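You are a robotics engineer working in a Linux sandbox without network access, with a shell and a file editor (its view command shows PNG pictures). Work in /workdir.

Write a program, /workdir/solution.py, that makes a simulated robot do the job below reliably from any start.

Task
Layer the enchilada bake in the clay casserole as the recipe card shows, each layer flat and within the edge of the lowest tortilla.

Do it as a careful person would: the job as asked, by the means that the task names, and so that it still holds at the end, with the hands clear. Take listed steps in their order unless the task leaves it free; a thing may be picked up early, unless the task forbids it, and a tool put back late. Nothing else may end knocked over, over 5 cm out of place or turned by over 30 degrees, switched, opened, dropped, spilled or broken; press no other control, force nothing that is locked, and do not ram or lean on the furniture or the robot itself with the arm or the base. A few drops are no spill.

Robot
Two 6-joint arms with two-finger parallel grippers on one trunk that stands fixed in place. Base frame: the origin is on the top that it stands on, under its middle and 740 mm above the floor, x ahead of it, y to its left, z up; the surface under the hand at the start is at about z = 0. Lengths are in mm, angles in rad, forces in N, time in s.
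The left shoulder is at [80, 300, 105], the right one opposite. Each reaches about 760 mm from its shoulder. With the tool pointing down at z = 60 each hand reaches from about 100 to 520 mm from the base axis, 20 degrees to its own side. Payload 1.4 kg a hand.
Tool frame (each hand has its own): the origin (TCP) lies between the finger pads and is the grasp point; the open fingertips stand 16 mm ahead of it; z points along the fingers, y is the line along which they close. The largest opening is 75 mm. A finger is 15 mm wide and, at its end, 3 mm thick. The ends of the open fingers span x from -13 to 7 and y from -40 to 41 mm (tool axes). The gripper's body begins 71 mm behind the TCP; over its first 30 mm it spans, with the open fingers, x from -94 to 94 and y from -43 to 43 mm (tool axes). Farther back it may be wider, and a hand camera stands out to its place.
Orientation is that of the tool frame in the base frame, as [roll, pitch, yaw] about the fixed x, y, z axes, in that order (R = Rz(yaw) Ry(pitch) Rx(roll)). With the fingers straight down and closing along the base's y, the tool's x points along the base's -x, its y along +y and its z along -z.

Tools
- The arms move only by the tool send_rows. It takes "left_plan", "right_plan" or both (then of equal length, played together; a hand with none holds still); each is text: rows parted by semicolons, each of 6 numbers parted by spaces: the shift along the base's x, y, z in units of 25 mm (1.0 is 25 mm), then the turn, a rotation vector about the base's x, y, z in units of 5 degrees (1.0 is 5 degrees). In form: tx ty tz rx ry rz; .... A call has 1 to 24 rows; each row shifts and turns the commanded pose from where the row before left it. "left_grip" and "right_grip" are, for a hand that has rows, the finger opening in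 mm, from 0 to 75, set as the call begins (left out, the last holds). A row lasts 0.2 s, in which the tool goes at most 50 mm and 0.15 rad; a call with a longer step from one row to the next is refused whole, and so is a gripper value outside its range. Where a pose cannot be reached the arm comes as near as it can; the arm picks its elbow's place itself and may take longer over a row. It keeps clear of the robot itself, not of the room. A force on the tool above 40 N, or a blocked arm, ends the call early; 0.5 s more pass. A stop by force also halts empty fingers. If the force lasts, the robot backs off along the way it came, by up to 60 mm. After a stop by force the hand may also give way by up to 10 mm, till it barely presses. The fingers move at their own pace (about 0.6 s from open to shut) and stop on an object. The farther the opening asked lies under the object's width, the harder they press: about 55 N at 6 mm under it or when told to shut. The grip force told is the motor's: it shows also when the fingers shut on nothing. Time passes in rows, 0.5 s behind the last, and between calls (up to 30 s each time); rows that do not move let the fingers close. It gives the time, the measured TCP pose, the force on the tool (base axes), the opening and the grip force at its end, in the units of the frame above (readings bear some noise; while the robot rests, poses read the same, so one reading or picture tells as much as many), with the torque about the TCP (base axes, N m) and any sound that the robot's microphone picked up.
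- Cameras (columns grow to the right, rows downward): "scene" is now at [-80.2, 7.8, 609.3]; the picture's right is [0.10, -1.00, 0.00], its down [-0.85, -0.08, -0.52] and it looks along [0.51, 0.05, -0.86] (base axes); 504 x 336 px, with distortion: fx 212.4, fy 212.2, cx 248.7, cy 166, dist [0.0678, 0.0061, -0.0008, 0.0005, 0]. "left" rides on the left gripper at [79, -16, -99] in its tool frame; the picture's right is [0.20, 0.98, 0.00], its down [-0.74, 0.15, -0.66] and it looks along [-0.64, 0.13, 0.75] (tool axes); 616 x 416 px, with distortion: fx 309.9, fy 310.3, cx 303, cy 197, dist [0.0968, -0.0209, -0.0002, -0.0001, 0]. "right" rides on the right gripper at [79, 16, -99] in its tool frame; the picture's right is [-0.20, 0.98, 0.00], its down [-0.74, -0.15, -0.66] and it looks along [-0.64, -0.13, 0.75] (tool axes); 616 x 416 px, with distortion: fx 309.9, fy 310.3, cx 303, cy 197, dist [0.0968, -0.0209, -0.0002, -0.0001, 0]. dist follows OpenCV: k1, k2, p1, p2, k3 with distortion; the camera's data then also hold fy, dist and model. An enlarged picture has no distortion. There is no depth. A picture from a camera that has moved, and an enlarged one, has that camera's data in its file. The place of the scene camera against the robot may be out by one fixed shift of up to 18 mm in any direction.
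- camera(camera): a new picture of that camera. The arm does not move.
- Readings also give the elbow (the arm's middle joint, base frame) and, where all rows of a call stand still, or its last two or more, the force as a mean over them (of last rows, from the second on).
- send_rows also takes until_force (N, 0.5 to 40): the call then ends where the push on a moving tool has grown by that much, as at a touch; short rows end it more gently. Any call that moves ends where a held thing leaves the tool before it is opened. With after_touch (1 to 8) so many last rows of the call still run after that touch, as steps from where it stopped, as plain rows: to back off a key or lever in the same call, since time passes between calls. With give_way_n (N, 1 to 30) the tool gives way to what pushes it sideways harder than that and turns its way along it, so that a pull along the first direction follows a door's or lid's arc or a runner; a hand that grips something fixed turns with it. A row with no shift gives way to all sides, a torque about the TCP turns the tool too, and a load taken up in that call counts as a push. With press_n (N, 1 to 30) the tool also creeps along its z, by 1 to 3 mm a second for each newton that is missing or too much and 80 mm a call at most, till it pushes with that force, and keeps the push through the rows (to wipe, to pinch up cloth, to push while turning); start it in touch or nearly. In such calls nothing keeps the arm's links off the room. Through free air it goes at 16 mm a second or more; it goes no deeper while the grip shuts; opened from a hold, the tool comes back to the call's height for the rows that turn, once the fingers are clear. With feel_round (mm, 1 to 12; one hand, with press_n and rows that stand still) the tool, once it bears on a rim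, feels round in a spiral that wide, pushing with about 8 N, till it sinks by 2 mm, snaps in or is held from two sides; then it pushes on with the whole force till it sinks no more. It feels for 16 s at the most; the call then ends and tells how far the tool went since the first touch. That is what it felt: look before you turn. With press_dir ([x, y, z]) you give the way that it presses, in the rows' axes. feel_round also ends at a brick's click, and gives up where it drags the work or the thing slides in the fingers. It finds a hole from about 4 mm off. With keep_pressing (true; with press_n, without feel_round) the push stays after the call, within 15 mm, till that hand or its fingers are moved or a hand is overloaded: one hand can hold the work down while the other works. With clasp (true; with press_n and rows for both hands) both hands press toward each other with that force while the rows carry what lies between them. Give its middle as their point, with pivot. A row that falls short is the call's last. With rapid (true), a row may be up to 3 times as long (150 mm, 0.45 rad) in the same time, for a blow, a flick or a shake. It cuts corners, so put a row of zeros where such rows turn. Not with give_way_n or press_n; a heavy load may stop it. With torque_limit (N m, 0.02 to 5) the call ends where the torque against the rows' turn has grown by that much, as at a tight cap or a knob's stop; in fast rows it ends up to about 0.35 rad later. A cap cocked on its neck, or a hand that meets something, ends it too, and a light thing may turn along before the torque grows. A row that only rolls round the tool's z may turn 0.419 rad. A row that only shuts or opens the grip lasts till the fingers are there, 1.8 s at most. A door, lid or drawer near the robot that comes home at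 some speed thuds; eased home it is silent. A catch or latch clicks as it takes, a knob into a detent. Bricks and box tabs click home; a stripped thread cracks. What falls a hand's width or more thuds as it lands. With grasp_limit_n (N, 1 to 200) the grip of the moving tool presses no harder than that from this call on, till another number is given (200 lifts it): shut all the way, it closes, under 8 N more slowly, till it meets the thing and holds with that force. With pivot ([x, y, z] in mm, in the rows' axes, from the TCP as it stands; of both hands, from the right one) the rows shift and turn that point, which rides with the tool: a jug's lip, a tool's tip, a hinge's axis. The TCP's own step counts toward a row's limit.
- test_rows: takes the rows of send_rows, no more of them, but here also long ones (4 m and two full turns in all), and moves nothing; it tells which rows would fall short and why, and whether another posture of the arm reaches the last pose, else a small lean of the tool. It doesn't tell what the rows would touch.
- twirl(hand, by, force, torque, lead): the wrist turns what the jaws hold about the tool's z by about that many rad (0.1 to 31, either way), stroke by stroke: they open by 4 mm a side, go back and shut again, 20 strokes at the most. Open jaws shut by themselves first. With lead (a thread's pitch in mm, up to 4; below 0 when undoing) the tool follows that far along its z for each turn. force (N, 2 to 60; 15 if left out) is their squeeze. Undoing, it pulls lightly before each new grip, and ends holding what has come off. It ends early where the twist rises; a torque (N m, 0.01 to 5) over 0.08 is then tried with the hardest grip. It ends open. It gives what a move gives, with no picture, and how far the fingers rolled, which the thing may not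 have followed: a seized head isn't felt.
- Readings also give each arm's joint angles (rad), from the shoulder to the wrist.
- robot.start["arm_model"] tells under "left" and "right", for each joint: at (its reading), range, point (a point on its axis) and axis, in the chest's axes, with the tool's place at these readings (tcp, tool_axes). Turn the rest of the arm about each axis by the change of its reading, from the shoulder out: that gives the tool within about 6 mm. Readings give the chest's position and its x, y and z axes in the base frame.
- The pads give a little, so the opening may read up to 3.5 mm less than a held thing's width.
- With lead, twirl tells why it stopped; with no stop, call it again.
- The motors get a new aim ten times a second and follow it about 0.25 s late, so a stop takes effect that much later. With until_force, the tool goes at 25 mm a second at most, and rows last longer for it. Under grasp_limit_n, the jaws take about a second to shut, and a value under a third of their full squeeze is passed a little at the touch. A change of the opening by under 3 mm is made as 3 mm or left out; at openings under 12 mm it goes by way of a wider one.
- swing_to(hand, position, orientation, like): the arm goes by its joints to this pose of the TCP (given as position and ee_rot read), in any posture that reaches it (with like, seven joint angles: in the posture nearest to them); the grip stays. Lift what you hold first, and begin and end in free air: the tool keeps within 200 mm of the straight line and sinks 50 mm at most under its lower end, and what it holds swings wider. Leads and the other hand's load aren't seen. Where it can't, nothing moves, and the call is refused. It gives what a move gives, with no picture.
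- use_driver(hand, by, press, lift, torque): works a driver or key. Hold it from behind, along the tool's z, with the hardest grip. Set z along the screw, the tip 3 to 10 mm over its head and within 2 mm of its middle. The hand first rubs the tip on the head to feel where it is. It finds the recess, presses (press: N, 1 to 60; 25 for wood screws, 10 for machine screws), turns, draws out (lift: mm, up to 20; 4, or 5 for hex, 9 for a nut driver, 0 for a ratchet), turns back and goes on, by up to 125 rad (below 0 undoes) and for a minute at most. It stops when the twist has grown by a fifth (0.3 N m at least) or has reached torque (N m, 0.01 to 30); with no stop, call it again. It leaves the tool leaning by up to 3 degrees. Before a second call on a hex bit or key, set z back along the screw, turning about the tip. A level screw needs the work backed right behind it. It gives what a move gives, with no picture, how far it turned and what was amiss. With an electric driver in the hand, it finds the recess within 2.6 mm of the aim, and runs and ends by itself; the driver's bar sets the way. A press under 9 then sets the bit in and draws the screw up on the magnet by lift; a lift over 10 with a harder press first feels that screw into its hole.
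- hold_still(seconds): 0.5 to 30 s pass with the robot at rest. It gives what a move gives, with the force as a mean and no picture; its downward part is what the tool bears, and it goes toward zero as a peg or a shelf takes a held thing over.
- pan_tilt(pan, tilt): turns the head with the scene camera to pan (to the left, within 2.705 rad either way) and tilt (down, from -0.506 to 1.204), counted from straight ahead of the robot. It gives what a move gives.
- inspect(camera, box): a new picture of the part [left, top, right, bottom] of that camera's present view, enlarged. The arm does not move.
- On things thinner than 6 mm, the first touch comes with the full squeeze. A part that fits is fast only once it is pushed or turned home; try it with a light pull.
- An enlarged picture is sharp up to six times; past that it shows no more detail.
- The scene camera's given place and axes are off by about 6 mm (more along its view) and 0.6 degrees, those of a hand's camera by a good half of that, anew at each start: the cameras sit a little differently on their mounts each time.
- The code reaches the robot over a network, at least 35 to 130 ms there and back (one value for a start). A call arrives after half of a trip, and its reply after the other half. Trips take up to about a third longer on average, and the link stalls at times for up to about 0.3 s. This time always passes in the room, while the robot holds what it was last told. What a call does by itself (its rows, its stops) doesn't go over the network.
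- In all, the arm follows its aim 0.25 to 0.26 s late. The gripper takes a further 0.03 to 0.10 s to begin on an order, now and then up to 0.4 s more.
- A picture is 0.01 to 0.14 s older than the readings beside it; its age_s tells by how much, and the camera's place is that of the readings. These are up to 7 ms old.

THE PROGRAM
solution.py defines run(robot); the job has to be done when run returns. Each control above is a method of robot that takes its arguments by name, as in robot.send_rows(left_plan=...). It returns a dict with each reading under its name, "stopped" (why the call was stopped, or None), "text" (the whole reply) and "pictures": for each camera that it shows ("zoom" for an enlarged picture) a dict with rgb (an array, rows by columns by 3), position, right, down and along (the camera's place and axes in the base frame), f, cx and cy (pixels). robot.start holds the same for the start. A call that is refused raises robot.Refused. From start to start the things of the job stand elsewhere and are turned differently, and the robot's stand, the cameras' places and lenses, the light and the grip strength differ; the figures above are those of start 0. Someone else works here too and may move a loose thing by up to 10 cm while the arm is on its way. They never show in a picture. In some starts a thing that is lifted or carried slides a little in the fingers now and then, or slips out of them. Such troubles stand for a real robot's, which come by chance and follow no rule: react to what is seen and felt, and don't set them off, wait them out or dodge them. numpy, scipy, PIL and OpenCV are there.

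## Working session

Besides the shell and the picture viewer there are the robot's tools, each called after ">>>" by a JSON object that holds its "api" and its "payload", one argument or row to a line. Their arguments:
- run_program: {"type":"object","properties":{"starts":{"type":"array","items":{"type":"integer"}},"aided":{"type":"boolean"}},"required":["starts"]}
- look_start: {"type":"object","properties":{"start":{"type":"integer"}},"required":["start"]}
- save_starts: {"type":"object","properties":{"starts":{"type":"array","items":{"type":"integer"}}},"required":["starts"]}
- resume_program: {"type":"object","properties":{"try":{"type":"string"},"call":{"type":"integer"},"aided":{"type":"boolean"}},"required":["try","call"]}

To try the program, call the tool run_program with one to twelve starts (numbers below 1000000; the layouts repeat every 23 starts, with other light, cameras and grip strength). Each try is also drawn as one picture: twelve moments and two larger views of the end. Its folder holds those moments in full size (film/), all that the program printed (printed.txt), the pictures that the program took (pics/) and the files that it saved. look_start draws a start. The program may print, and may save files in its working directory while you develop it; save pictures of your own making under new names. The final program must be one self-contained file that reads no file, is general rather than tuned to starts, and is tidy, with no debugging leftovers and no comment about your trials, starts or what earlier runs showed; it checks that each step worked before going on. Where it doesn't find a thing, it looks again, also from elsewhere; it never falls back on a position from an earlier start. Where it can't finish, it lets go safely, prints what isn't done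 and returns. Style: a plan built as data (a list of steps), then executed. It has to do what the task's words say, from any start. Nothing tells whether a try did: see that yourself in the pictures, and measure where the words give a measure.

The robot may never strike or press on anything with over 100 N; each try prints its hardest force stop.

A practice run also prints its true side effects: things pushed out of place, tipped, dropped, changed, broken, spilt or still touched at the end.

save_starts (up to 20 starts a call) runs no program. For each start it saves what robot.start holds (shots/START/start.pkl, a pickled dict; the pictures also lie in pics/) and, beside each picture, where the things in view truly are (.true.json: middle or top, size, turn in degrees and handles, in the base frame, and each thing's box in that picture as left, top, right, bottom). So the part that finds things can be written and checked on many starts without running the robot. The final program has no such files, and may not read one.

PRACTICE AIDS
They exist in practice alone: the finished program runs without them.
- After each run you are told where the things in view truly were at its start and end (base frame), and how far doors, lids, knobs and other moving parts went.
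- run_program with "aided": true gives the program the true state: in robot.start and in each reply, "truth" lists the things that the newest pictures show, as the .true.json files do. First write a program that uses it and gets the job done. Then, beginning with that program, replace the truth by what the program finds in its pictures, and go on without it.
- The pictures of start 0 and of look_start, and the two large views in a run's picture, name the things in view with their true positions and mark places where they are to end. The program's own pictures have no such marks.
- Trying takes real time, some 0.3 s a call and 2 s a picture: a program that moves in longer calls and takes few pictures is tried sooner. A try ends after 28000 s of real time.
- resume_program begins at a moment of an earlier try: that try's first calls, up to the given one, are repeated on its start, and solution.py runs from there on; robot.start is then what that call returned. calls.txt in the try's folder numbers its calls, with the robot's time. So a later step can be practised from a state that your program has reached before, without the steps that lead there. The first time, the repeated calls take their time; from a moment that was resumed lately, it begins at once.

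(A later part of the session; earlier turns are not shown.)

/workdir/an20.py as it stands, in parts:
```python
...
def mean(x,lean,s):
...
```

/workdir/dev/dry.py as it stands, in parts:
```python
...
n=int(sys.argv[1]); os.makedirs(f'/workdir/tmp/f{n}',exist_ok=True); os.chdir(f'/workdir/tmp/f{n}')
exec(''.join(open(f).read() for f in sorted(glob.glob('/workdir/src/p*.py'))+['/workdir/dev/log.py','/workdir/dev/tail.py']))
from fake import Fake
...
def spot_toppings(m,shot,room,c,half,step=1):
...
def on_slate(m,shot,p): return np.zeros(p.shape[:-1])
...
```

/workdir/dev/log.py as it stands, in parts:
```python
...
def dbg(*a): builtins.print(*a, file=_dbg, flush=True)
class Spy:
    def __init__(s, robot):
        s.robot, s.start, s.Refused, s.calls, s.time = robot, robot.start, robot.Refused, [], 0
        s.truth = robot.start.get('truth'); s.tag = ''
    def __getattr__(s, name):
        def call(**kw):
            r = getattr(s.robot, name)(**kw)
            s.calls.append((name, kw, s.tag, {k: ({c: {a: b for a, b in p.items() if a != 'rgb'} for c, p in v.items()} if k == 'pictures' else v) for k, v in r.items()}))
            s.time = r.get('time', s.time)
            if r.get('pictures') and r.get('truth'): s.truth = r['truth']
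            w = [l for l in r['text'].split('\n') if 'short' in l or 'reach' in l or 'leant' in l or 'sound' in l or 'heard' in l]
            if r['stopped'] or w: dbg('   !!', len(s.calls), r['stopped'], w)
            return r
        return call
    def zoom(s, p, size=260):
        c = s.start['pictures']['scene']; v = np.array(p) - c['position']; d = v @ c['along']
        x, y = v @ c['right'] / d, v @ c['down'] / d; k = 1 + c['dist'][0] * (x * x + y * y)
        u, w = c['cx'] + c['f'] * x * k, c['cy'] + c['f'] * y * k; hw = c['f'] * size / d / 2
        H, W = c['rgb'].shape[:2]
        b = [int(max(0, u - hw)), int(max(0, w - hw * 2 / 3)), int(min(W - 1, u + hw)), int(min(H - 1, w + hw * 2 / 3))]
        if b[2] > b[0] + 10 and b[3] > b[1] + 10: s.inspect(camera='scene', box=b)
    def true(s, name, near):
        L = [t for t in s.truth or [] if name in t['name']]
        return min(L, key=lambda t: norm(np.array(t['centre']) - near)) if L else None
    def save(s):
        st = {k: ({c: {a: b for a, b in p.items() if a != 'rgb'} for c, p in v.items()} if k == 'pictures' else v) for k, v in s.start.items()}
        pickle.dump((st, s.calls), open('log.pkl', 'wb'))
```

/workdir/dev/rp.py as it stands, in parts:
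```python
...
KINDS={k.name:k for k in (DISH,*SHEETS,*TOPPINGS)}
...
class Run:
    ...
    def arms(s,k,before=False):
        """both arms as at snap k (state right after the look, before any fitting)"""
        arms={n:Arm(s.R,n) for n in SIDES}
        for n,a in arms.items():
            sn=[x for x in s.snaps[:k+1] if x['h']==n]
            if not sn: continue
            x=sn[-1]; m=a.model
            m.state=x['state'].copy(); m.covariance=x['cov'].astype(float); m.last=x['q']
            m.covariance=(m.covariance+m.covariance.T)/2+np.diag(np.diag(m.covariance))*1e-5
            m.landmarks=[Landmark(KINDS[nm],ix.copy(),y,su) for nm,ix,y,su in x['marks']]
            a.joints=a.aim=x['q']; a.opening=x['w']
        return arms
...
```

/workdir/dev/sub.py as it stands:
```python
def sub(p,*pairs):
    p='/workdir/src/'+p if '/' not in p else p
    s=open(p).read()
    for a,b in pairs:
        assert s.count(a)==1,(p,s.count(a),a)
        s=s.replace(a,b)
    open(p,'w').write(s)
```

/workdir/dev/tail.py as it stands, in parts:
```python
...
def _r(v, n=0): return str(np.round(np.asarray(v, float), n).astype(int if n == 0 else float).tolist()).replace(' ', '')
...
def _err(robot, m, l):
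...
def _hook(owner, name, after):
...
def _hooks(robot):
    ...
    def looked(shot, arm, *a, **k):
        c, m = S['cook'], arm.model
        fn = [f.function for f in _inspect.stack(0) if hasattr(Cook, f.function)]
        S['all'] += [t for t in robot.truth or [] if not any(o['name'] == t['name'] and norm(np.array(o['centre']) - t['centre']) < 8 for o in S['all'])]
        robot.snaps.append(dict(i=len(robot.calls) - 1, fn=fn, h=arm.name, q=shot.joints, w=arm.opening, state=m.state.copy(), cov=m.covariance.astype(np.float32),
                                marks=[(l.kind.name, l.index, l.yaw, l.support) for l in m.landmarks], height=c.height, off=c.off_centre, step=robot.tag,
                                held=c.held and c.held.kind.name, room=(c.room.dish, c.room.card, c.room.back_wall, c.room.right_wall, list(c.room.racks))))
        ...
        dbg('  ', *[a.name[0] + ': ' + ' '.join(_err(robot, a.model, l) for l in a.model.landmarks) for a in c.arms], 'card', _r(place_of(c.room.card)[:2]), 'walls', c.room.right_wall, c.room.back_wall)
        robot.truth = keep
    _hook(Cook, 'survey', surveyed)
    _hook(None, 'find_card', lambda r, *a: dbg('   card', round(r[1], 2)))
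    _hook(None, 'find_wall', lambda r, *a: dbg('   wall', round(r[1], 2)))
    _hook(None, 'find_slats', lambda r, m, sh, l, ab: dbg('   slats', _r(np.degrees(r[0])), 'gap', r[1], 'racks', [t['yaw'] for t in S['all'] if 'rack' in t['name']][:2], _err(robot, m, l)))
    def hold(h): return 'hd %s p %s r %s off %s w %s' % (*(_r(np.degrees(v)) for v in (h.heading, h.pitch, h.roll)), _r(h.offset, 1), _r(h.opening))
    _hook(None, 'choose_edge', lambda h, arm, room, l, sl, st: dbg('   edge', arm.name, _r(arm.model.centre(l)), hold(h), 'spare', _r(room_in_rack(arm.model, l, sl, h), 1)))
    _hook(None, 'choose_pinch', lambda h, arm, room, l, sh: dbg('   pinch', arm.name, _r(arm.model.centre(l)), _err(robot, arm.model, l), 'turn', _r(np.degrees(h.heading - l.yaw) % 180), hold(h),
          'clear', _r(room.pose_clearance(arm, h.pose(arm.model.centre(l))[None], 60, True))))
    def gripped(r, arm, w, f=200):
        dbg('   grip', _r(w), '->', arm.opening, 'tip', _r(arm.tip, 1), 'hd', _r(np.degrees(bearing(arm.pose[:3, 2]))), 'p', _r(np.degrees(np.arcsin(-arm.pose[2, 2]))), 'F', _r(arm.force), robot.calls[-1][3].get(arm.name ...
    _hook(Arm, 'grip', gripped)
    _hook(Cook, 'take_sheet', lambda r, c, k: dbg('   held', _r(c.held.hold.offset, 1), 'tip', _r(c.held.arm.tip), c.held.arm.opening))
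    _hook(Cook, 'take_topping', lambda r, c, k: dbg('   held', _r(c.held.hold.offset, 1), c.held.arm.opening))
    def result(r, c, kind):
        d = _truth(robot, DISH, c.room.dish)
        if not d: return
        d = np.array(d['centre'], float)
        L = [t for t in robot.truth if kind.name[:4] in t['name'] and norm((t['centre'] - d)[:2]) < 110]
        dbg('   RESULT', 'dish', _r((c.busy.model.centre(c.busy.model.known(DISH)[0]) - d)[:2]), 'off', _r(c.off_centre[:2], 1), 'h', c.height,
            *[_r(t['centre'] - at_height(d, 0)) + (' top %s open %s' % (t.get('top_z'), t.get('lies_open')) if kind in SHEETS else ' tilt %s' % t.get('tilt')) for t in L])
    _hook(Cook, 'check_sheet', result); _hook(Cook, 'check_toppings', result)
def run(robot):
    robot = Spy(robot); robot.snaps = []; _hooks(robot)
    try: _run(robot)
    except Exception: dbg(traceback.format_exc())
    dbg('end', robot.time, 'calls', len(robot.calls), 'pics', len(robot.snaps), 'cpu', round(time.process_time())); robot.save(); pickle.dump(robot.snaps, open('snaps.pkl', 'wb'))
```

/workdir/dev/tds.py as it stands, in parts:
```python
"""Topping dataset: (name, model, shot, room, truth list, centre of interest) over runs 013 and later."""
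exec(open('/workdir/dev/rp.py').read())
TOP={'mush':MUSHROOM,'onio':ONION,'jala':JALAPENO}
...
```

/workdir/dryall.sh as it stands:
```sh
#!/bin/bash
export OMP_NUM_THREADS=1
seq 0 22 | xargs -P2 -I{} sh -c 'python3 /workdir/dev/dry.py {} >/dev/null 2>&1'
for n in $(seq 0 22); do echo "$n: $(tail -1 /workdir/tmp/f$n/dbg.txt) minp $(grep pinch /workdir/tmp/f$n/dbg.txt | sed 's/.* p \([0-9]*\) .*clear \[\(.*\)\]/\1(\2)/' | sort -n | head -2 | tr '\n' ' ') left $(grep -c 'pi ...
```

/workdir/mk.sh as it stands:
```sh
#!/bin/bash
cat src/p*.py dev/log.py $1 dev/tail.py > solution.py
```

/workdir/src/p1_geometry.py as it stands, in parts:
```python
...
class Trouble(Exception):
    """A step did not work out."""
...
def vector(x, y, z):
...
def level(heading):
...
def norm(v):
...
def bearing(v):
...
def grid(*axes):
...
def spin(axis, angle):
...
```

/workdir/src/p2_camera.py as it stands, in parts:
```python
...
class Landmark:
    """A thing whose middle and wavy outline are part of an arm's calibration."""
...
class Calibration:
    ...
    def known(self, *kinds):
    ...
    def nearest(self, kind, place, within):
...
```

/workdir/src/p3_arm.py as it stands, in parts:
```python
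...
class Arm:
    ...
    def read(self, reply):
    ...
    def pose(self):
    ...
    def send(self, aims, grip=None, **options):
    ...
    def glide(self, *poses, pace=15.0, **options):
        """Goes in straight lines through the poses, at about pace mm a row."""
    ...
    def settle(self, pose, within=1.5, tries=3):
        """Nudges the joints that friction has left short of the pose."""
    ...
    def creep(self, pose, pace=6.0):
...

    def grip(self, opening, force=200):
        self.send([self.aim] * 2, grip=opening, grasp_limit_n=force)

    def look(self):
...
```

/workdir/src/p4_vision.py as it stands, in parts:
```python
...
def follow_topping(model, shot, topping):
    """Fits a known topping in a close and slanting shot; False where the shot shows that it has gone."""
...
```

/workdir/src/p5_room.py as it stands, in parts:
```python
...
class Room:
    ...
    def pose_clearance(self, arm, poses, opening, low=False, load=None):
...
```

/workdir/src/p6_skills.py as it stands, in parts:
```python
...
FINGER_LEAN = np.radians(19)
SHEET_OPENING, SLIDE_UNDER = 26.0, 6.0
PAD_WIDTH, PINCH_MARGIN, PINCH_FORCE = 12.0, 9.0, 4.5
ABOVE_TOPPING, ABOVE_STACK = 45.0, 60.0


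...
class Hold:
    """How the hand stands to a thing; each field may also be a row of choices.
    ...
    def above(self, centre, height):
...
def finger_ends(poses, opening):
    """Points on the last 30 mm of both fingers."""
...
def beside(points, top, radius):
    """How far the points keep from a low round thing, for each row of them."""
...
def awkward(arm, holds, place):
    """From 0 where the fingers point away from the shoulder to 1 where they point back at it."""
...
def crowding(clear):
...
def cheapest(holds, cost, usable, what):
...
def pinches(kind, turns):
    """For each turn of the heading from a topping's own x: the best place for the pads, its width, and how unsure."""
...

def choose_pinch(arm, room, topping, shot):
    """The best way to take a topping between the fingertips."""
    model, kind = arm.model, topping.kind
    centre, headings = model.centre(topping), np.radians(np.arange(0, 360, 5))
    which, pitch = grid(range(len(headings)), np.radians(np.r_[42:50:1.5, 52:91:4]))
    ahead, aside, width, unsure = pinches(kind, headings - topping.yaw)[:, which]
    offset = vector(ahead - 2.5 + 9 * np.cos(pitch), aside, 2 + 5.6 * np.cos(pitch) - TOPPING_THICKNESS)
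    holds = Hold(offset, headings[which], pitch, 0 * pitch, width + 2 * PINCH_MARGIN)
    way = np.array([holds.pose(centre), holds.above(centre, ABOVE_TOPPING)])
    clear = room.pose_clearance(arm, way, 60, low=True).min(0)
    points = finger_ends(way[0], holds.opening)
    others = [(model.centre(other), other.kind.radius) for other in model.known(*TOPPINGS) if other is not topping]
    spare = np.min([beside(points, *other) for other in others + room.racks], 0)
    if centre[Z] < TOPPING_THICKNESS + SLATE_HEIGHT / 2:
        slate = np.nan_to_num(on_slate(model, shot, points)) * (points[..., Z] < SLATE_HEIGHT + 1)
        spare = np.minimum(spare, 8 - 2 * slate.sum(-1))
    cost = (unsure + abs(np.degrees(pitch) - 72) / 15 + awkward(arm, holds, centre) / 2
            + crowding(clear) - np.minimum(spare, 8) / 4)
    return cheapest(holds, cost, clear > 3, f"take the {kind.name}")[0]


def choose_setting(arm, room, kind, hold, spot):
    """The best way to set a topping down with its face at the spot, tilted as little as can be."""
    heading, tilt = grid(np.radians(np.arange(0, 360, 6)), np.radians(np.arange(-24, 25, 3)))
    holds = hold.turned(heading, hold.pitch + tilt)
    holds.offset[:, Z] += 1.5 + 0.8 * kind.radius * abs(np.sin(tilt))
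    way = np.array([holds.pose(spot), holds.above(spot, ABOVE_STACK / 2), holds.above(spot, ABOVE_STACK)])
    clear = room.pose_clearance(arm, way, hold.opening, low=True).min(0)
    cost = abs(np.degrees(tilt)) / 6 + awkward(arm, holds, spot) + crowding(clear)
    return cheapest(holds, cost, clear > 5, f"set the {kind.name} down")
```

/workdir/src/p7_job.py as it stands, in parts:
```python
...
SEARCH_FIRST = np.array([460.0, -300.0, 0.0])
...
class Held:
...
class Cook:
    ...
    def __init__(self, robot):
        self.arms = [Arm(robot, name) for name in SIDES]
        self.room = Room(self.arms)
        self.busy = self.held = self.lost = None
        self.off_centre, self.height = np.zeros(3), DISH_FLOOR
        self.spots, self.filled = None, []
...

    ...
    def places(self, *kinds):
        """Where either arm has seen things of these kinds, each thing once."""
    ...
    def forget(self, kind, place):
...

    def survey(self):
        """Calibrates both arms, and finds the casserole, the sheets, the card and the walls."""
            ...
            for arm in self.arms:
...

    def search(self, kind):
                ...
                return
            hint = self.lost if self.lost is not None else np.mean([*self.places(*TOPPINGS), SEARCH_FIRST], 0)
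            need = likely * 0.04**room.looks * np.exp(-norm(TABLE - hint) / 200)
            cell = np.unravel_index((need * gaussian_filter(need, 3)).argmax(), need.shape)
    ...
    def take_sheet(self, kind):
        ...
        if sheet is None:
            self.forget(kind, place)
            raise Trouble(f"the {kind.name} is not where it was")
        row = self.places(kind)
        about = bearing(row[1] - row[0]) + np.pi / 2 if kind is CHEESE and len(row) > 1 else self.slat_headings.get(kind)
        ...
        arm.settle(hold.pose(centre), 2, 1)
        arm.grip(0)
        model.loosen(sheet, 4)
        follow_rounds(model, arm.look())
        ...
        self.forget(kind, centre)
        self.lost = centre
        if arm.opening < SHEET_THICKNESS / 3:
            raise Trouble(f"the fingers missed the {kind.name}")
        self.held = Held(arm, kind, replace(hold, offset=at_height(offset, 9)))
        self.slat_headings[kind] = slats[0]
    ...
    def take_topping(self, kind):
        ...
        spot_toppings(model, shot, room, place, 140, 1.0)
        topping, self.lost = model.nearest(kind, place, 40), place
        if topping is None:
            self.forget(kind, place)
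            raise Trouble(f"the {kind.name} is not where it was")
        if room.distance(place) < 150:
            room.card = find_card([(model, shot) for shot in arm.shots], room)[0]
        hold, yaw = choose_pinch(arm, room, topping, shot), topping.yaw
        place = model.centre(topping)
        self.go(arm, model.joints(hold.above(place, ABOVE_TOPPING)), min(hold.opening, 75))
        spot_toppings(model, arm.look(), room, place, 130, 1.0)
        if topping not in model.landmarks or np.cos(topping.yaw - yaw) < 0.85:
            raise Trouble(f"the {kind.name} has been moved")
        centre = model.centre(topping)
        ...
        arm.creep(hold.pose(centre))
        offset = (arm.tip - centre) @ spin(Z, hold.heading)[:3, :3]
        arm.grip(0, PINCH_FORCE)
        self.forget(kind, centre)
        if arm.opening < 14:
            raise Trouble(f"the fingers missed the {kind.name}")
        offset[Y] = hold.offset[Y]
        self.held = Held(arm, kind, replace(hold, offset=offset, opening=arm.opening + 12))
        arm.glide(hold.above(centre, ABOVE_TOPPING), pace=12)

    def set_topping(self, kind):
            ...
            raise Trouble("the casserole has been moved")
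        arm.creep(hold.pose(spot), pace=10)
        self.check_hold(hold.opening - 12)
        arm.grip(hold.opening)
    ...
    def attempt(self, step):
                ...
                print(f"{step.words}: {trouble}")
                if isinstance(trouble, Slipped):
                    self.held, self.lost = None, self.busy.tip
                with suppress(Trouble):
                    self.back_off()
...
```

```bash
cd /workdir && cat > /tmp/e.py <<'EOF'
import sys; sys.path.insert(0,'dev')
from sub import sub
s=open('src/p6_skills.py').read()
a=s.index('def choose_pinch('); b=s.index('def choose_setting(')
s=s[:a]+'''def leans(lie, heading):
    """A topping's tilt up along a heading, and across it."""
    return lie.tilt * np.cos(heading - lie.uphill), lie.tilt * abs(np.sin(heading - lie.uphill))


def choose_pinch(arm, room, topping):
    """The best way to take a topping between the fingertips."""
    model, kind, lie = arm.model, topping.kind, topping.lie
    centre, headings = model.centre(topping), np.radians(np.arange(0, 360, 5))
    which, pitch = grid(range(len(headings)), np.radians(np.r_[42:50:1.5, 52:91:4]))
    ahead, aside, width, unsure = pinches(kind, headings - topping.yaw)[:, which]
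    rise, sway = leans(lie, headings[which])
    ahead += TOPPING_THICKNESS / 2 * np.sin(rise)
    depth = np.minimum(TOPPING_THICKNESS - ahead * np.tan(rise), centre[Z]) - FINGERS_OVER_FLOOR
    offset = vector(ahead - 2.5 + 9 * np.cos(pitch), aside, 5.6 * np.cos(pitch) - depth)
    holds = Hold(offset, headings[which], pitch, 0 * pitch, width + 2 * PINCH_MARGIN)
    points = finger_ends(holds.pose(centre), holds.opening)
    over_slate = (points - centre) @ level(lie.uphill) > lie.edge - 3
    shallower = np.maximum(over_slate * (SLATE_HEIGHT + FINGERS_OVER_FLOOR - points[..., Z]), 0).max(-1)
    holds.offset[:, Z] += shallower
    way = np.array([holds.pose(centre), holds.above(centre, ABOVE_TOPPING)])
    clear = room.pose_clearance(arm, way, 60, low=True).min(0)
    others = [(model.centre(other), other.kind.radius) for other in model.known(*TOPPINGS) if other is not topping]
    spare = np.min([beside(points, *other) for other in others + room.racks], 0)
    cost = (unsure + abs(np.degrees(pitch + rise) - 72) / 15 + (np.degrees(sway) / 7)**2 + shallower / 1.5
            + awkward(arm, holds, centre) / 2 + crowding(clear) - np.minimum(spare, 8) / 4)
    return cheapest(holds, cost, clear > 3, f"take the {kind.name}")[0]


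def as_if_level(hold, topping, tip_from_middle):
    """How a topping is held, told as if it lay level, and a little lower for what stays unsure of its tilt."""
    rise, sway = leans(topping.lie, hold.heading)
    offset = tip_from_middle @ (spin(Z, hold.heading) @ spin(Y, -rise))[:3, :3]
    offset[Y] = hold.offset[Y]
    offset[Z] += topping.kind.radius * (sway + topping.lie.tilt / 4)
    return replace(hold, offset=offset, pitch=hold.pitch + rise)


'''+s[b:]
open('src/p6_skills.py','w').write(s)
sub('p6_skills.py',
('''ABOVE_TOPPING, ABOVE_STACK = 45.0, 60.0
''','''FINGERS_OVER_FLOOR, ABOVE_TOPPING, ABOVE_STACK = 2.0, 45.0, 55.0
LET_GO_ABOVE = 8.0  # the sauced sheets squirt away from under the lightest push, so nothing is pressed down
'''),
('''holds.offset[:, Z] += 1.5 + 0.8''','''holds.offset[:, Z] += LET_GO_ABOVE + 0.8'''),
)
sub('p3_arm.py',
('''    def grip(self, opening, force=200):
        self.send([self.aim] * 2, grip=opening, grasp_limit_n=force)
''','''    def grip(self, opening, **options):
        self.send([self.aim] * 2, grip=opening, **options)
'''))
sub('p7_job.py',
('''        self.busy = self.held = self.lost = None
''','''        self.busy = self.held = None
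'''),
('''    def survey(self):''','''    def miss(self, kind, place):
        """Notes that a thing has gone from a place, and is likely to be near it."""
        self.forget(kind, place)
        self.room.looks[norm((TABLE - place)[..., :2]) < 125] = -1

    def survey(self):'''),
('''            hint = self.lost if self.lost is not None else np.mean([*self.places(*TOPPINGS), SEARCH_FIRST], 0)
            need = likely * 0.04**room.looks * np.exp(-norm(TABLE - hint) / 200)''',
'''            hint = np.mean([*self.places(*TOPPINGS), SEARCH_FIRST], 0)
            need = likely * 0.04**room.looks * np.exp(-norm(TABLE - hint) / 200)'''),
('''            self.forget(kind, place)
            raise Trouble(f"the {kind.name} is not where it was")
        row''','''            self.miss(kind, place)
            raise Trouble(f"the {kind.name} is not where it was")
        row'''),
('''        arm.grip(0)
''','''        arm.grip(0, grasp_limit_n=SHEET_FORCE)
'''),
('''        self.lost = centre
        if arm.opening < SHEET_THICKNESS / 3:
''','''        if arm.opening < SHEET_THICKNESS / 3:
            self.miss(kind, centre)
'''),
('''        self.held = self.lost = None
        arm.glide(hold.pose(stack, out=22)''','''        self.held = None
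        arm.glide(hold.pose(stack, out=22)'''),
('''        topping, self.lost = model.nearest(kind, place, 40), place
        if topping is None:
            self.forget(kind, place)
''','''        topping = model.nearest(kind, place, 40)
        if topping is None:
            self.miss(kind, place)
'''),
('''        hold, yaw = choose_pinch(arm, room, topping, shot), topping.yaw
        place = model.centre(topping)
''','''        hold, place = choose_pinch(arm, room, topping), model.centre(topping)
'''),
('''        spot_toppings(model, arm.look(), room, place, 130, 1.0)
        if topping not in model.landmarks or np.cos(topping.yaw - yaw) < 0.85:
''','''        if not follow_topping(model, arm.look(), topping):
            self.miss(kind, place)
'''),
('''        offset = (arm.tip - centre) @ spin(Z, hold.heading)[:3, :3]
        arm.grip(0, PINCH_FORCE)
        self.forget(kind, centre)
        if arm.opening < 14:
            raise Trouble(f"the fingers missed the {kind.name}")
        offset[Y] = hold.offset[Y]
        self.held = Held(arm, kind, replace(hold, offset=offset, opening=arm.opening + 12))
''','''        arm.grip(0, grasp_limit_n=PINCH_FORCE)
        self.forget(kind, centre)
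        if arm.opening < 14:
            self.miss(kind, centre)
            raise Trouble(f"the fingers missed the {kind.name}")
        self.held = Held(arm, kind, as_if_level(replace(hold, opening=arm.opening + 12), topping, arm.tip - centre))
'''),
('''        arm.creep(hold.pose(spot), pace=10)
''','''        arm.glide(hold.pose(spot), pace=9)
        arm.settle(hold.pose(spot), 4, 1)
'''),
('''        self.held = self.lost = None
        self.filled''','''        self.held = None
        self.filled'''),
('''                if isinstance(trouble, Slipped):
                    self.held, self.lost = None, self.busy.tip
''','''                if isinstance(trouble, Slipped) and self.held:
                    self.miss(self.held.kind, self.busy.tip)
                    self.held = None
'''),
)
sub('p6_skills.py',('SHEET_OPENING, SLIDE_UNDER = 26.0, 6.0','SHEET_OPENING, SLIDE_UNDER, SHEET_FORCE = 26.0, 6.0, 200.0'))
s=open('dev/tail.py').read()
s=s.replace("marks=[(l.kind.name, l.index, l.yaw, l.support) for l in m.landmarks]","marks=[(l.kind.name, l.index, l.yaw, l.support, l.lie and vars(l.lie)) for l in m.landmarks]")
s=s.replace("lambda h, arm, room, l, sh: dbg('   pinch', arm.name, _r(arm.model.centre(l)), _err(robot, arm.model, l), 'turn', _r(np.degrees(h.heading - l.yaw) % 180), hold(h),","lambda h, arm, room, l: dbg('   pinch', arm.name, _r(arm.model.centre(l)), _err(robot, arm.model, l), 'tilt', _r(np.degrees(leans(l.lie, h.heading))), 'turn', _r(np.degrees(h.heading - l.yaw) % 180), hold(h),")
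s=s.replace("def gripped(r, arm, w, f=200):","def gripped(r, arm, w, **k):")
s=s.replace("    _hook(Arm, 'grip', gripped)\n","""    _hook(Arm, 'grip', gripped)
    def note(what):
        def after(r, *a, **k):
            h = r[0] if isinstance(r, tuple) else r
            robot.notes.append((what, len(robot.calls), robot.tag, a[0].name, dict(vars(h)), [x for x in a if isinstance(x, np.ndarray)], len(a)))
        return after
    for name in ('choose_trailing', 'choose_setting', 'choose_edge', 'choose_pinch'): _hook(None, name, note(name))
""")
s=s.replace("robot.snaps = []; _hooks","robot.snaps = []; robot.notes = []; _hooks")
s=s.replace("pickle.dump(robot.snaps, open('snaps.pkl', 'wb'))","pickle.dump(robot.snaps, open('snaps.pkl', 'wb')); pickle.dump(robot.notes, open('notes.pkl', 'wb'))")
open('dev/tail.py','w').write(s)
s=open('dev/log.py').read()
s=s.replace("            r = getattr(s.robot, name)(**kw)\n","            if s.time > LIMIT: raise TimeoutError('dev limit')\n            r = getattr(s.robot, name)(**kw)\n").replace("class Spy:","LIMIT = 1000\nclass Spy:")
open('dev/log.py','w').write(s)
s=open('dev/rp.py').read()
s=s.replace("Landmark(KINDS[nm],ix.copy(),y,su) for nm,ix,y,su in x['marks']","Landmark(KINDS[nm],ix.copy(),y,su,Lie(**li[0]) if li and li[0] else Lie()) for nm,ix,y,su,*li in x['marks']")
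open('dev/rp.py','w').write(s)
EOF
python /tmp/e.py && cat dev/dry.py | head -70; cat dry.sh
```

```text
"""Planning-only run: kinematic robot, perception replaced by the truth."""
import sys,os,glob,pickle,time; sys.path.insert(0,'/workdir/dev')
n=int(sys.argv[1]); os.makedirs(f'/workdir/tmp/f{n}',exist_ok=True); os.chdir(f'/workdir/tmp/f{n}')
exec(''.join(open(f).read() for f in sorted(glob.glob('/workdir/src/p*.py'))+['/workdir/dev/log.py','/workdir/dev/tail.py']))
from fake import Fake
T=[t for t in pickle.load(open('/workdir/tmp/layouts.pkl','rb'))[n%23]]
rng=np.random.default_rng(n)
KINDS={'tort':TORTILLA,'chee':CHEESE,'cass':DISH,'mush':MUSHROOM,'onio':ONION,'jala':JALAPENO}
W=[(k,np.array(t['centre'],float),np.radians(t.get('yaw',0))) for t in T for s,k in KINDS.items() if s in t['name']]
W=[(k,at_height(c,k.height) if k in ROUNDS else c+5*UP,y) for k,c,y in W]
for k in TOPPINGS:
    if sum(w[0] is k for w in W)<3: W.append((k,[w[1] for w in W if w[0] is DISH][0]*[1,1,0]+[150,-330,10],0.))
dish=[c for k,c,y in W if k is DISH][0]; dx,dy=(-90,-350) if dish[1]<-100 else (0,-100) if dish[1]<80 else (0,0)
def see(m,shot,kinds,far):
    cam=m.camera(shot.joints); out=[]
    for k,c,y in W:
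        if k in kinds and lookup(shot.free,m.project(cam,ring(c,k.radius,12))).mean()>.5 and norm(c-place_of(cam))<far:
            l=m.nearest(k,c,5) or m.add(k,c); l.yaw,l.support=y,1; out.append(l)
    return out
def spot_rounds(m,shot,rough=False): see(m,shot,ROUNDS,450)
def follow_rounds(m,shot): return []
def spot_toppings(m,shot,room,c,half,step=1):
    v=TopView(m,shot,at_height(c,14),half,4,.3); v.seen&=room.open_table(v.places,v.eye); room.looks+=v.shows_well(TABLE); out=[]
    for k,p,y in W:
        if k in TOPPINGS and lookup(v.seen,(ring(p,k.radius,12)-v.places[0,0])[:,1::-1]/4).mean()>.8 and (v.eye-p)[2]>.45*norm(v.eye-p):
            l=m.nearest(k,p,5) or m.add(k,p); l.yaw,l.support=y,1; out.append(l)
    return out
def on_slate(m,shot,p): return np.zeros(p.shape[:-1])
def find_card(v,r): return shift([*{0:(550,130),1:(546,36),3:(502,-206),6:(544,154),7:(554,149),9:(547,150),10:(541,44)}.get(n%23,(545+dx,126+dy)),0]),1
def find_wall(v,r,a,b,o): return ((-350-(-475+dy)) if o[1] else 250+dx*2/3),1
def find_slats(m,sh,l,about):
    rack=[t for t in T if ('long' if l.kind is CHEESE else 'square') in t['name']]
    return (np.radians(rack[0]['yaw']+90) if rack else 0.),rng.uniform(-22,22)
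Calibration.fit_fingers=lambda *a:None; Calibration.fit_rounds=lambda *a:None
_f=Cook.forget
def forget(c,k,p):
    if c.busy.tip[Z]<30: W[:]=[w for w in W if not(w[0] is k and norm(w[1]-p)<10)]
    _f(c,k,p)
Cook.forget=forget
for nm in ('check_sheet',): pass
run(Fake(n))
#!/bin/bash
mkdir -p /workdir/tmp/f; cd /workdir/tmp/f; python3 -c "import sys; sys.path.insert(0,'/workdir/dev'); from fake import Fake; exec(open('/workdir/solution.py').read()); run(Fake($1))"; grep -v "fit" dbg.txt | cut -c1-170
```

```bash
cd /workdir && python - <<'EOF'
s=open('dev/dry.py').read()
s=s.replace("l=m.nearest(k,p,5) or m.add(k,p); l.yaw,l.support=y,1; out.append(l)","l=m.nearest(k,p,5) or m.add(k,p); l.yaw,l.support,l.lie=y,1,lie_of(p); out.append(l)")
s=s.replace("def on_slate(m,shot,p): return np.zeros(p.shape[:-1])","""def follow_topping(*a): return True
def lie_of(p):
    b=np.array([t for t in T if 'board' in t['name']][0]['centre']); t=min(T,key=lambda t:norm(t['centre']-p+5*UP)); d=abs(p-b)[:2]-[87.5,120]; i=d.argmax()
    up=bearing(np.eye(3)[i]*(b-p)); return Lie(up,d[i]+5*np.sin(np.radians(t.get('tilt',0))),np.radians(t.get('tilt',0)),p[2])""")
open('dev/dry.py','w').write(s)
EOF
./dryall.sh 2>&1 | tail -26 | cut -c1-200; grep -h "pinch" tmp/f*/dbg.txt | grep -v "tilt \[0,0\]" | cut -c1-130
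```

```text
3: end 126.80000000000067 calls 95 pics 26 cpu 2 minp  left 0
      1 IndexError: list index out of range
4: end 708.4000000000217 calls 505 pics 108 cpu 19 minp 42(12) 56(25)  left 1
5: end 704.2000000000212 calls 495 pics 105 cpu 16 minp 52(26) 64(29)  left 0
6: end 680.8000000000169 calls 492 pics 105 cpu 17 minp 60(40) 68(21)  left 0
7: end 170.59999999999894 calls 129 pics 33 cpu 3 minp  left 0
      1 IndexError: list index out of range
8: end 693.2000000000193 calls 485 pics 103 cpu 18 minp 60(27) 60(34)  left 0
9: end 702.00000000002 calls 500 pics 106 cpu 16 minp 45(19) 48(25)  left 1
10: end 716.2000000000224 calls 488 pics 107 cpu 19 minp 56(25) 64(33)  left 1
11: end 719.2000000000232 calls 520 pics 115 cpu 17 minp 72(27) 72(27)  left 2
12: end 718.0000000000233 calls 511 pics 110 cpu 18 minp 56(22) 56(22)  left 1
13: end 709.2000000000221 calls 494 pics 107 cpu 19 minp 52(31) 56(35)  left 1
14: end 166.39999999999915 calls 125 pics 33 cpu 3 minp  left 0
      1 IndexError: list index out of range
15: end 721.0000000000229 calls 515 pics 111 cpu 19 minp 52(24) 60(31)  left 1
16: end 667.0000000000144 calls 483 pics 104 cpu 18 minp 50(21) 60(38)  left 0
17: end 684.6000000000172 calls 484 pics 102 cpu 19 minp 52(30) 60(42)  left 0
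18: end 169.79999999999896 calls 127 pics 33 cpu 4 minp  left 0
      1 IndexError: list index out of range
19: end 167.1999999999991 calls 125 pics 33 cpu 3 minp  left 0
      1 IndexError: list index out of range
20: end 687.6000000000179 calls 494 pics 106 cpu 18 minp 52(29) 52(30)  left 1
21: end 701.4000000000206 calls 492 pics 104 cpu 20 minp 48(22) 56(38)  left 1
22: end 164.9999999999992 calls 125 pics 33 cpu 3 minp  left 0
      1 IndexError: list index out of range
   pinch right [572,-278,14] on[0,0,0] tilt [-15,4] turn 134 hd 345 p 72 r 0 off [4.4,4.5,-7.4] w 55 clear [36]
   pinch right [387,-188,15] on[0,0,0] tilt [-14,0] turn 178 hd 90 p 84 r 0 off [-2.8,0.0,-7.1] w 40 clear [59]
   pinch right [474,-118,15] mu[0,0,0] tilt [-18,0] turn 110 hd 90 p 88 r 0 off [-0.2,0.8,-8.4] w 56 clear [46]
   pinch right [450,-384,14] on[0,0,0] tilt [-14,1] turn 152 hd 275 p 72 r 0 off [-4.4,1.8,-5.1] w 46 clear [24]
   pinch right [568,-161,14] on[0,0,0] tilt [-22,0] turn 121 hd 0 p 68 r 0 off [-0.5,4.0,-5.3] w 58 clear [29]
   pinch right [413,-97,18] mu[0,0,0] tilt [-25,0] turn 163 hd 90 p 88 r 0 off [-3.8,0.5,-7.1] w 54 clear [69]
   pinch right [497,-90,15] ja[0,0,0] tilt [-21,0] turn 154 hd 90 p 76 r 0 off [-2.1,0.0,-6.0] w 45 clear [21]
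   pinch right [491,-354,14] mu[0,0,0] tilt [-14,0] turn 72 hd 270 p 84 r 0 off [-6.3,0.8,-6.2] w 56 clear [40]
   pinch right [399,-347,16] mu[0,0,0] tilt [-19,2] turn 74 hd 275 p 88 r 0 off [-7.3,0.8,-5.9] w 56 clear [39]
   pinch right [454,-341,18] ja[0,0,0] tilt [-38,0] turn 148 hd 270 p 88 r 0 off [-5.3,0.0,-5.4] w 45 clear [46]
   pinch right [416,-196,17] mu[0,0,0] tilt [25,4] turn 69 hd 280 p 64 r 0 off [0.0,0.8,-6.2] w 56 clear [29]
   pinch right [564,-304,16] on[0,0,0] tilt [-23,2] turn 147 hd 5 p 76 r 0 off [-5.8,2.2,-4.3] w 48 clear [37]
```

```bash
cd /workdir && grep -B3 IndexError tmp/f3/dbg.txt | head -5 | cut -c1-150; ./mk.sh && python -c "import solution"
```

```text
  File "/workdir/dev/dry.py", line 30, in lie_of
    b=np.array([t for t in T if 'board' in t['name']][0]['centre']); t=min(T,key=lambda t:norm(t['centre']-p+5*UP)); d=abs(p-b)[:2]-[87.5,120]; i=d.ar
               ~~~~~~~~~~~~~~~~~~~~~~~~~~~~~~~~~~~~~~^^^
IndexError: list index out of range
```

>>> {"api": "run_program", "payload": {
  "starts": [1,2,3,4,7,8,9,11,14,15,17,21],
  "aided": true
}}

```text
start 1: the program ran to its end; ended at 790 s after 482 calls; force stops 0; side effects: none; picture: runs/017_start1/film.png
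truly, at the start (base frame, mm): sauced tortilla middle [287.0, 246.0, 19.0], its own corners [[344.0, 208.0, 18.0], [325.0, 303.0, 19.0], [229.0, 284.0, 19.0], [249.0, 188.0, 19.0]], 100% lying open; sauced tortilla middle [253.0, 408.0, 19.0], its own corners [[322.0, 405.0, 19.0], [256.0, 476.0, 19.0], [184.0, 411.0, 19.0], [251.0, 338.0, 19.0]], 100% lying open; sauced tortilla middle [415.0, 357.0, 19.0], its own corners [[477.0, 390.0, 19.0], [382.0, 416.0, 19.0], [356.0, 324.0, 19.0], [449.0, 295.0, 19.0]], 100% lying open; cheese slice middle [222.0, -195.0, 19.0], its own corners [[259.0, -238.0, 19.0], [264.0, -159.0, 19.0], [185.0, -153.0, 19.0], [180.0, -232.0, 19.0]], 100% lying open; cheese slice middle [213.0, -327.0, 19.0], its own corners [[263.0, -351.0, 19.0], [236.0, -277.0, 19.0], [162.0, -303.0, 19.0], [188.0, -378.0, 19.0]], 100% lying open; cheese slice middle [203.0, -459.0, 19.0], its own corners [[260.0, -460.0, 19.0], [204.0, -403.0, 19.0], [148.0, -458.0, 19.0], [202.0, -515.0, 19.0]], 100% lying open; mushroom slice middle [490.0, -79.0, 5.0], turned 143.0 degrees; mushroom slice middle [406.0, -265.0, 13.0], turned -119.0 degrees; mushroom slice middle [527.0, -517.0, 5.0], turned 32.0 degrees; onion slice middle [444.0, -200.0, 13.0], turned 30.0 degrees; onion slice middle [634.0, -253.0, 5.0], turned 106.0 degrees; onion slice middle [410.0, -401.0, 13.0], turned -137.0 degrees; jalapeno ring middle [651.0, -343.0, 5.0], turned -22.0 degrees; jalapeno ring middle [597.0, -478.0, 5.0], turned 107.0 degrees; jalapeno ring middle [563.0, -321.0, 11.0], turned 77.0 degrees; clay casserole middle [284.0, 20.0, 22.0], turned -93.0 degrees
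truly, at the end (base frame, mm): sauced tortilla middle [291.0, 10.0, 19.0], its own corners [[328.0, -46.0, 8.0], [348.0, 47.0, 16.0], [253.0, 67.0, 22.0], [234.0, -29.0, 20.0]], 100% lying open; sauced tortilla middle [296.0, 20.0, 32.0], its own corners [[336.0, -33.0, 25.0], [348.0, 56.0, 17.0], [256.0, 75.0, 34.0], [241.0, -21.0, 35.0]], 100% lying open; sauced tortilla middle [289.0, 22.0, 8.0], its own corners [[348.0, -15.0, 8.0], [325.0, 79.0, 8.0], [232.0, 58.0, 12.0], [252.0, -37.0, 8.0]], 100% lying open; cheese slice middle [284.0, 26.0, 38.0], its own corners [[235.0, 0.0, 37.0], [310.0, -23.0, 37.0], [334.0, 52.0, 35.0], [258.0, 76.0, 37.0]], 100% lying open; jalapeno ring middle [268.0, -5.0, 45.0], turned 124.0 degrees; clay casserole middle [284.0, 20.0, 22.0], turned -93.0 degrees; long slatted rack middle [212.0, -327.0, 9.0], turned -94.0 degrees; square slatted rack middle [343.0, 342.0, 9.0], turned -78.0 degrees; filling board middle [471.0, -319.0, 4.0], turned -90.0 degrees
The bake is layered.

start 2: the program ran to its end; ended at 648 s after 385 calls; force stops 0; side effects: none; picture: runs/017_start2/film.png
truly, at the start (base frame, mm): sauced tortilla middle [237.0, 381.0, 19.0], its own corners [[286.0, 332.0, 18.0], [286.0, 429.0, 19.0], [188.0, 430.0, 19.0], [189.0, 332.0, 19.0]], 100% lying open; sauced tortilla middle [237.0, 547.0, 19.0], its own corners [[304.0, 530.0, 19.0], [254.0, 613.0, 19.0], [170.0, 564.0, 19.0], [221.0, 479.0, 19.0]], 100% lying open; sauced tortilla middle [385.0, 464.0, 19.0], its own corners [[452.0, 484.0, 19.0], [366.0, 529.0, 19.0], [320.0, 444.0, 19.0], [406.0, 397.0, 19.0]], 100% lying open; cheese slice middle [248.0, -117.0, 19.0], its own corners [[291.0, -153.0, 19.0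], [284.0, -75.0, 19.0], [205.0, -81.0, 19.0], [212.0, -160.0, 19.0]], 100% lying open; cheese slice middle [259.0, -249.0, 19.0], its own corners [[313.0, -264.0, 19.0], [275.0, -196.0, 19.0], [205.0, -233.0, 19.0], [243.0, -303.0, 19.0]], 100% lying open; cheese slice middle [270.0, -380.0, 19.0], its own corners [[327.0, -372.0, 19.0], [263.0, -326.0, 19.0], [216.0, -388.0, 19.0], [278.0, -436.0, 19.0]], 100% lying open; mushroom slice middle [424.0, -320.0, 13.0], turned -73.0 degrees; mushroom slice middle [463.0, 76.0, 5.0], turned -72.0 degrees; mushroom slice middle [682.0, -308.0, 5.0], turned -97.0 degrees; onion slice middle [569.0, -408.0, 5.0], turned -52.0 degrees; onion slice middle [477.0, -427.0, 5.0], turned -39.0 degrees; onion slice middle [477.0, -123.0, 13.0], turned -175.0 degrees; jalapeno ring middle [620.0, -206.0, 5.0], turned 156.0 degrees; jalapeno ring middle [489.0, -54.0, 5.0], turned 111.0 degrees; jalapeno ring middle [697.0, -238.0, 5.0], turned -71.0 degrees; clay casserole middle [305.0, 124.0, 22.0], turned 8.0 degrees
truly, at the end (base frame, mm): sauced tortilla middle [238.0, 381.0, 19.0], its own corners [[286.0, 332.0, 18.0], [287.0, 430.0, 19.0], [189.0, 430.0, 19.0], [189.0, 332.0, 19.0]], 100% lying open; sauced tortilla middle [300.0, 126.0, 18.0], its own corners [[342.0, 74.0, 11.0], [352.0, 167.0, 13.0], [257.0, 179.0, 22.0], [246.0, 83.0, 14.0]], 100% lying open; sauced tortilla middle [304.0, 125.0, 8.0], its own corners [[373.0, 111.0, 8.0], [317.0, 192.0, 8.0], [238.0, 138.0, 8.0], [290.0, 56.0, 8.0]], 100% lying open; cheese slice middle [259.0, -249.0, 19.0], its own corners [[313.0, -264.0, 19.0], [275.0, -196.0, 19.0], [205.0, -233.0, 19.0], [243.0, -303.0, 19.0]], 100% lying open; cheese slice middle [316.0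, 121.0, 23.0], its own corners [[342.0, 171.0, 19.0], [267.0, 146.0, 24.0], [292.0, 73.0, 24.0], [366.0, 96.0, 18.0]], 100% lying open; onion slice middle [287.0, 154.0, 31.0], turned 42.0 degrees; onion slice middle [471.0, -462.0, 5.0], turned -128.0 degrees; onion slice middle [288.0, 97.0, 31.0], turned -122.0 degrees; jalapeno ring middle [620.0, -206.0, 5.0], turned 156.0 degrees; clay casserole middle [305.0, 124.0, 22.0], turned 8.0 degrees; square slatted rack middle [312.0, 464.0, 9.0], turned -90.0 degrees; filling board middle [471.0, -219.0, 4.0], turned -90.0 degrees; long slatted rack middle [259.0, -249.0, 9.0], turned -85.0 degrees
layer 6, onion slice 1 of 3: the fingers missed the onion slice
layer 6, onion slice 3 of 3: there is no room to take the onion slice
layer 6, onion slice 3 of 3: there is no room to take the onion slice
layer 6, onion slice 3 of 3: there is no room to take the onion slice
layer 6, onion slice 3 of 3: there is no room to take the onion slice
layer 6, onion slice 3 of 3: the left camera can't get a view
layer 6, onion slice 3 of 3: there is no room to take the onion slice
Not done: layer 6, onion slice 3 of 3; check layer 6; layer 7, tortilla 1 of 1; check layer 7; layer 8, cheese slice 1 of 1; check layer 8; layer 9, jalapeno ring 1 of 3; layer 9, jalapeno ring 2 of 3; layer 9, jalapeno ring 3 of 3; check layer 9; take the hands away

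start 3: the program ran to its end; ended at 905 s after 558 calls; force stops 0; side effects: none; picture: runs/017_start3/film.png
truly, at the start (base frame, mm): sauced tortilla middle [245.0, 19.0, 19.0], its own corners [[301.0, -21.0, 18.0], [284.0, 75.0, 19.0], [188.0, 59.0, 19.0], [205.0, -38.0, 19.0]], 100% lying open; sauced tortilla middle [217.0, 182.0, 19.0], its own corners [[285.0, 177.0, 19.0], [222.0, 250.0, 19.0], [148.0, 187.0, 19.0], [212.0, 113.0, 19.0]], 100% lying open; sauced tortilla middle [377.0, 125.0, 19.0], its own corners [[439.0, 157.0, 19.0], [346.0, 186.0, 19.0], [316.0, 95.0, 19.0], [408.0, 63.0, 19.0]], 100% lying open; cheese slice middle [155.0, -436.0, 19.0], its own corners [[185.0, -483.0, 19.0], [202.0, -406.0, 19.0], [125.0, -389.0, 19.0], [108.0, -467.0, 19.0]], 100% lying open; cheese slice middle [127.0, -565.0, 19.0], its own corners [[174.0, -596.0, 19.0], [157.0, -519.0, 19.0], [80.0, -534.0, 19.0], [96.0, -613.0, 19.0]], 100% lying open; cheese slice middle [99.0, -694.0, 19.0], its own corners [[155.0, -703.0, 19.0], [108.0, -640.0, 19.0], [45.0, -685.0, 19.0], [90.0, -750.0, 19.0]], 100% lying open; mushroom slice middle [422.0, -748.0, 5.0], turned -170.0 degrees; mushroom slice middle [611.0, -557.0, 5.0], turned -108.0 degrees; mushroom slice middle [487.0, -560.0, 13.0], turned -158.0 degrees; onion slice middle [467.0, -618.0, 13.0], turned -9.0 degrees; onion slice middle [304.0, -752.0, 5.0], turned -101.0 degrees; onion slice middle [362.0, -583.0, 13.0], turned -33.0 degrees; jalapeno ring middle [423.0, -372.0, 5.0], turned 113.0 degrees; jalapeno ring middle [609.0, -460.0, 5.0], turned -85.0 degrees; jalapeno ring middle [496.0, -675.0, 13.0], turned -140.0 degrees; clay casserole middle [252.0, -216.0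, 22.0], turned -92.0 degrees
truly, at the end (base frame, mm): sauced tortilla middle [269.0, -217.0, 8.0], its own corners [[333.0, -240.0, 8.0], [292.0, -153.0, 8.0], [204.0, -194.0, 8.0], [246.0, -283.0, 8.0]], 100% lying open; sauced tortilla middle [248.0, -222.0, 18.0], its own corners [[236.0, -287.0, 8.0], [315.0, -235.0, 22.0], [261.0, -154.0, 19.0], [180.0, -209.0, 16.0]], 100% lying open; sauced tortilla middle [253.0, -219.0, 32.0], its own corners [[294.0, -275.0, 28.0], [307.0, -179.0, 31.0], [213.0, -166.0, 26.0], [197.0, -259.0, 25.0]], 100% lying open; cheese slice middle [242.0, -227.0, 35.0], its own corners [[264.0, -177.0, 39.0], [190.0, -206.0, 36.0], [220.0, -275.0, 20.0], [293.0, -250.0, 38.0]], 100% lying open; cheese slice middle [275.0, -213.0, 10.0], its own corners [[330.0, -218.0, 12.0], [279.0, -158.0, 10.0], [218.0, -209.0, 10.0], [270.0, -270.0, 10.0]], 100% lying open; jalapeno ring middle [278.0, -236.0, 44.0], turned 106.0 degrees; jalapeno ring middle [257.0, -186.0, 45.0], turned -119.0 degrees; jalapeno ring middle [222.0, -231.0, 45.0], turned -126.0 degrees; clay casserole middle [252.0, -216.0, 22.0], turned -92.0 degrees; long slatted rack middle [131.0, -567.0, 9.0], turned -101.0 degrees; filling board middle [421.0, -569.0, 4.0], turned -90.0 degrees; square slatted rack middle [305.0, 115.0, 9.0], turned -81.0 degrees
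layer 3, mushroom slice 1 of 3: the fingers missed the mushroom slice
layer 3, mushroom slice 1 of 3: the mushroom slice has slipped from the fingers
layer 6, onion slice 2 of 3: the onion slice has been moved
The bake is layered.

start 4: the program ran to its end; ended at 812 s after 486 calls; force stops 0; side effects: none; picture: runs/017_start4/film.png
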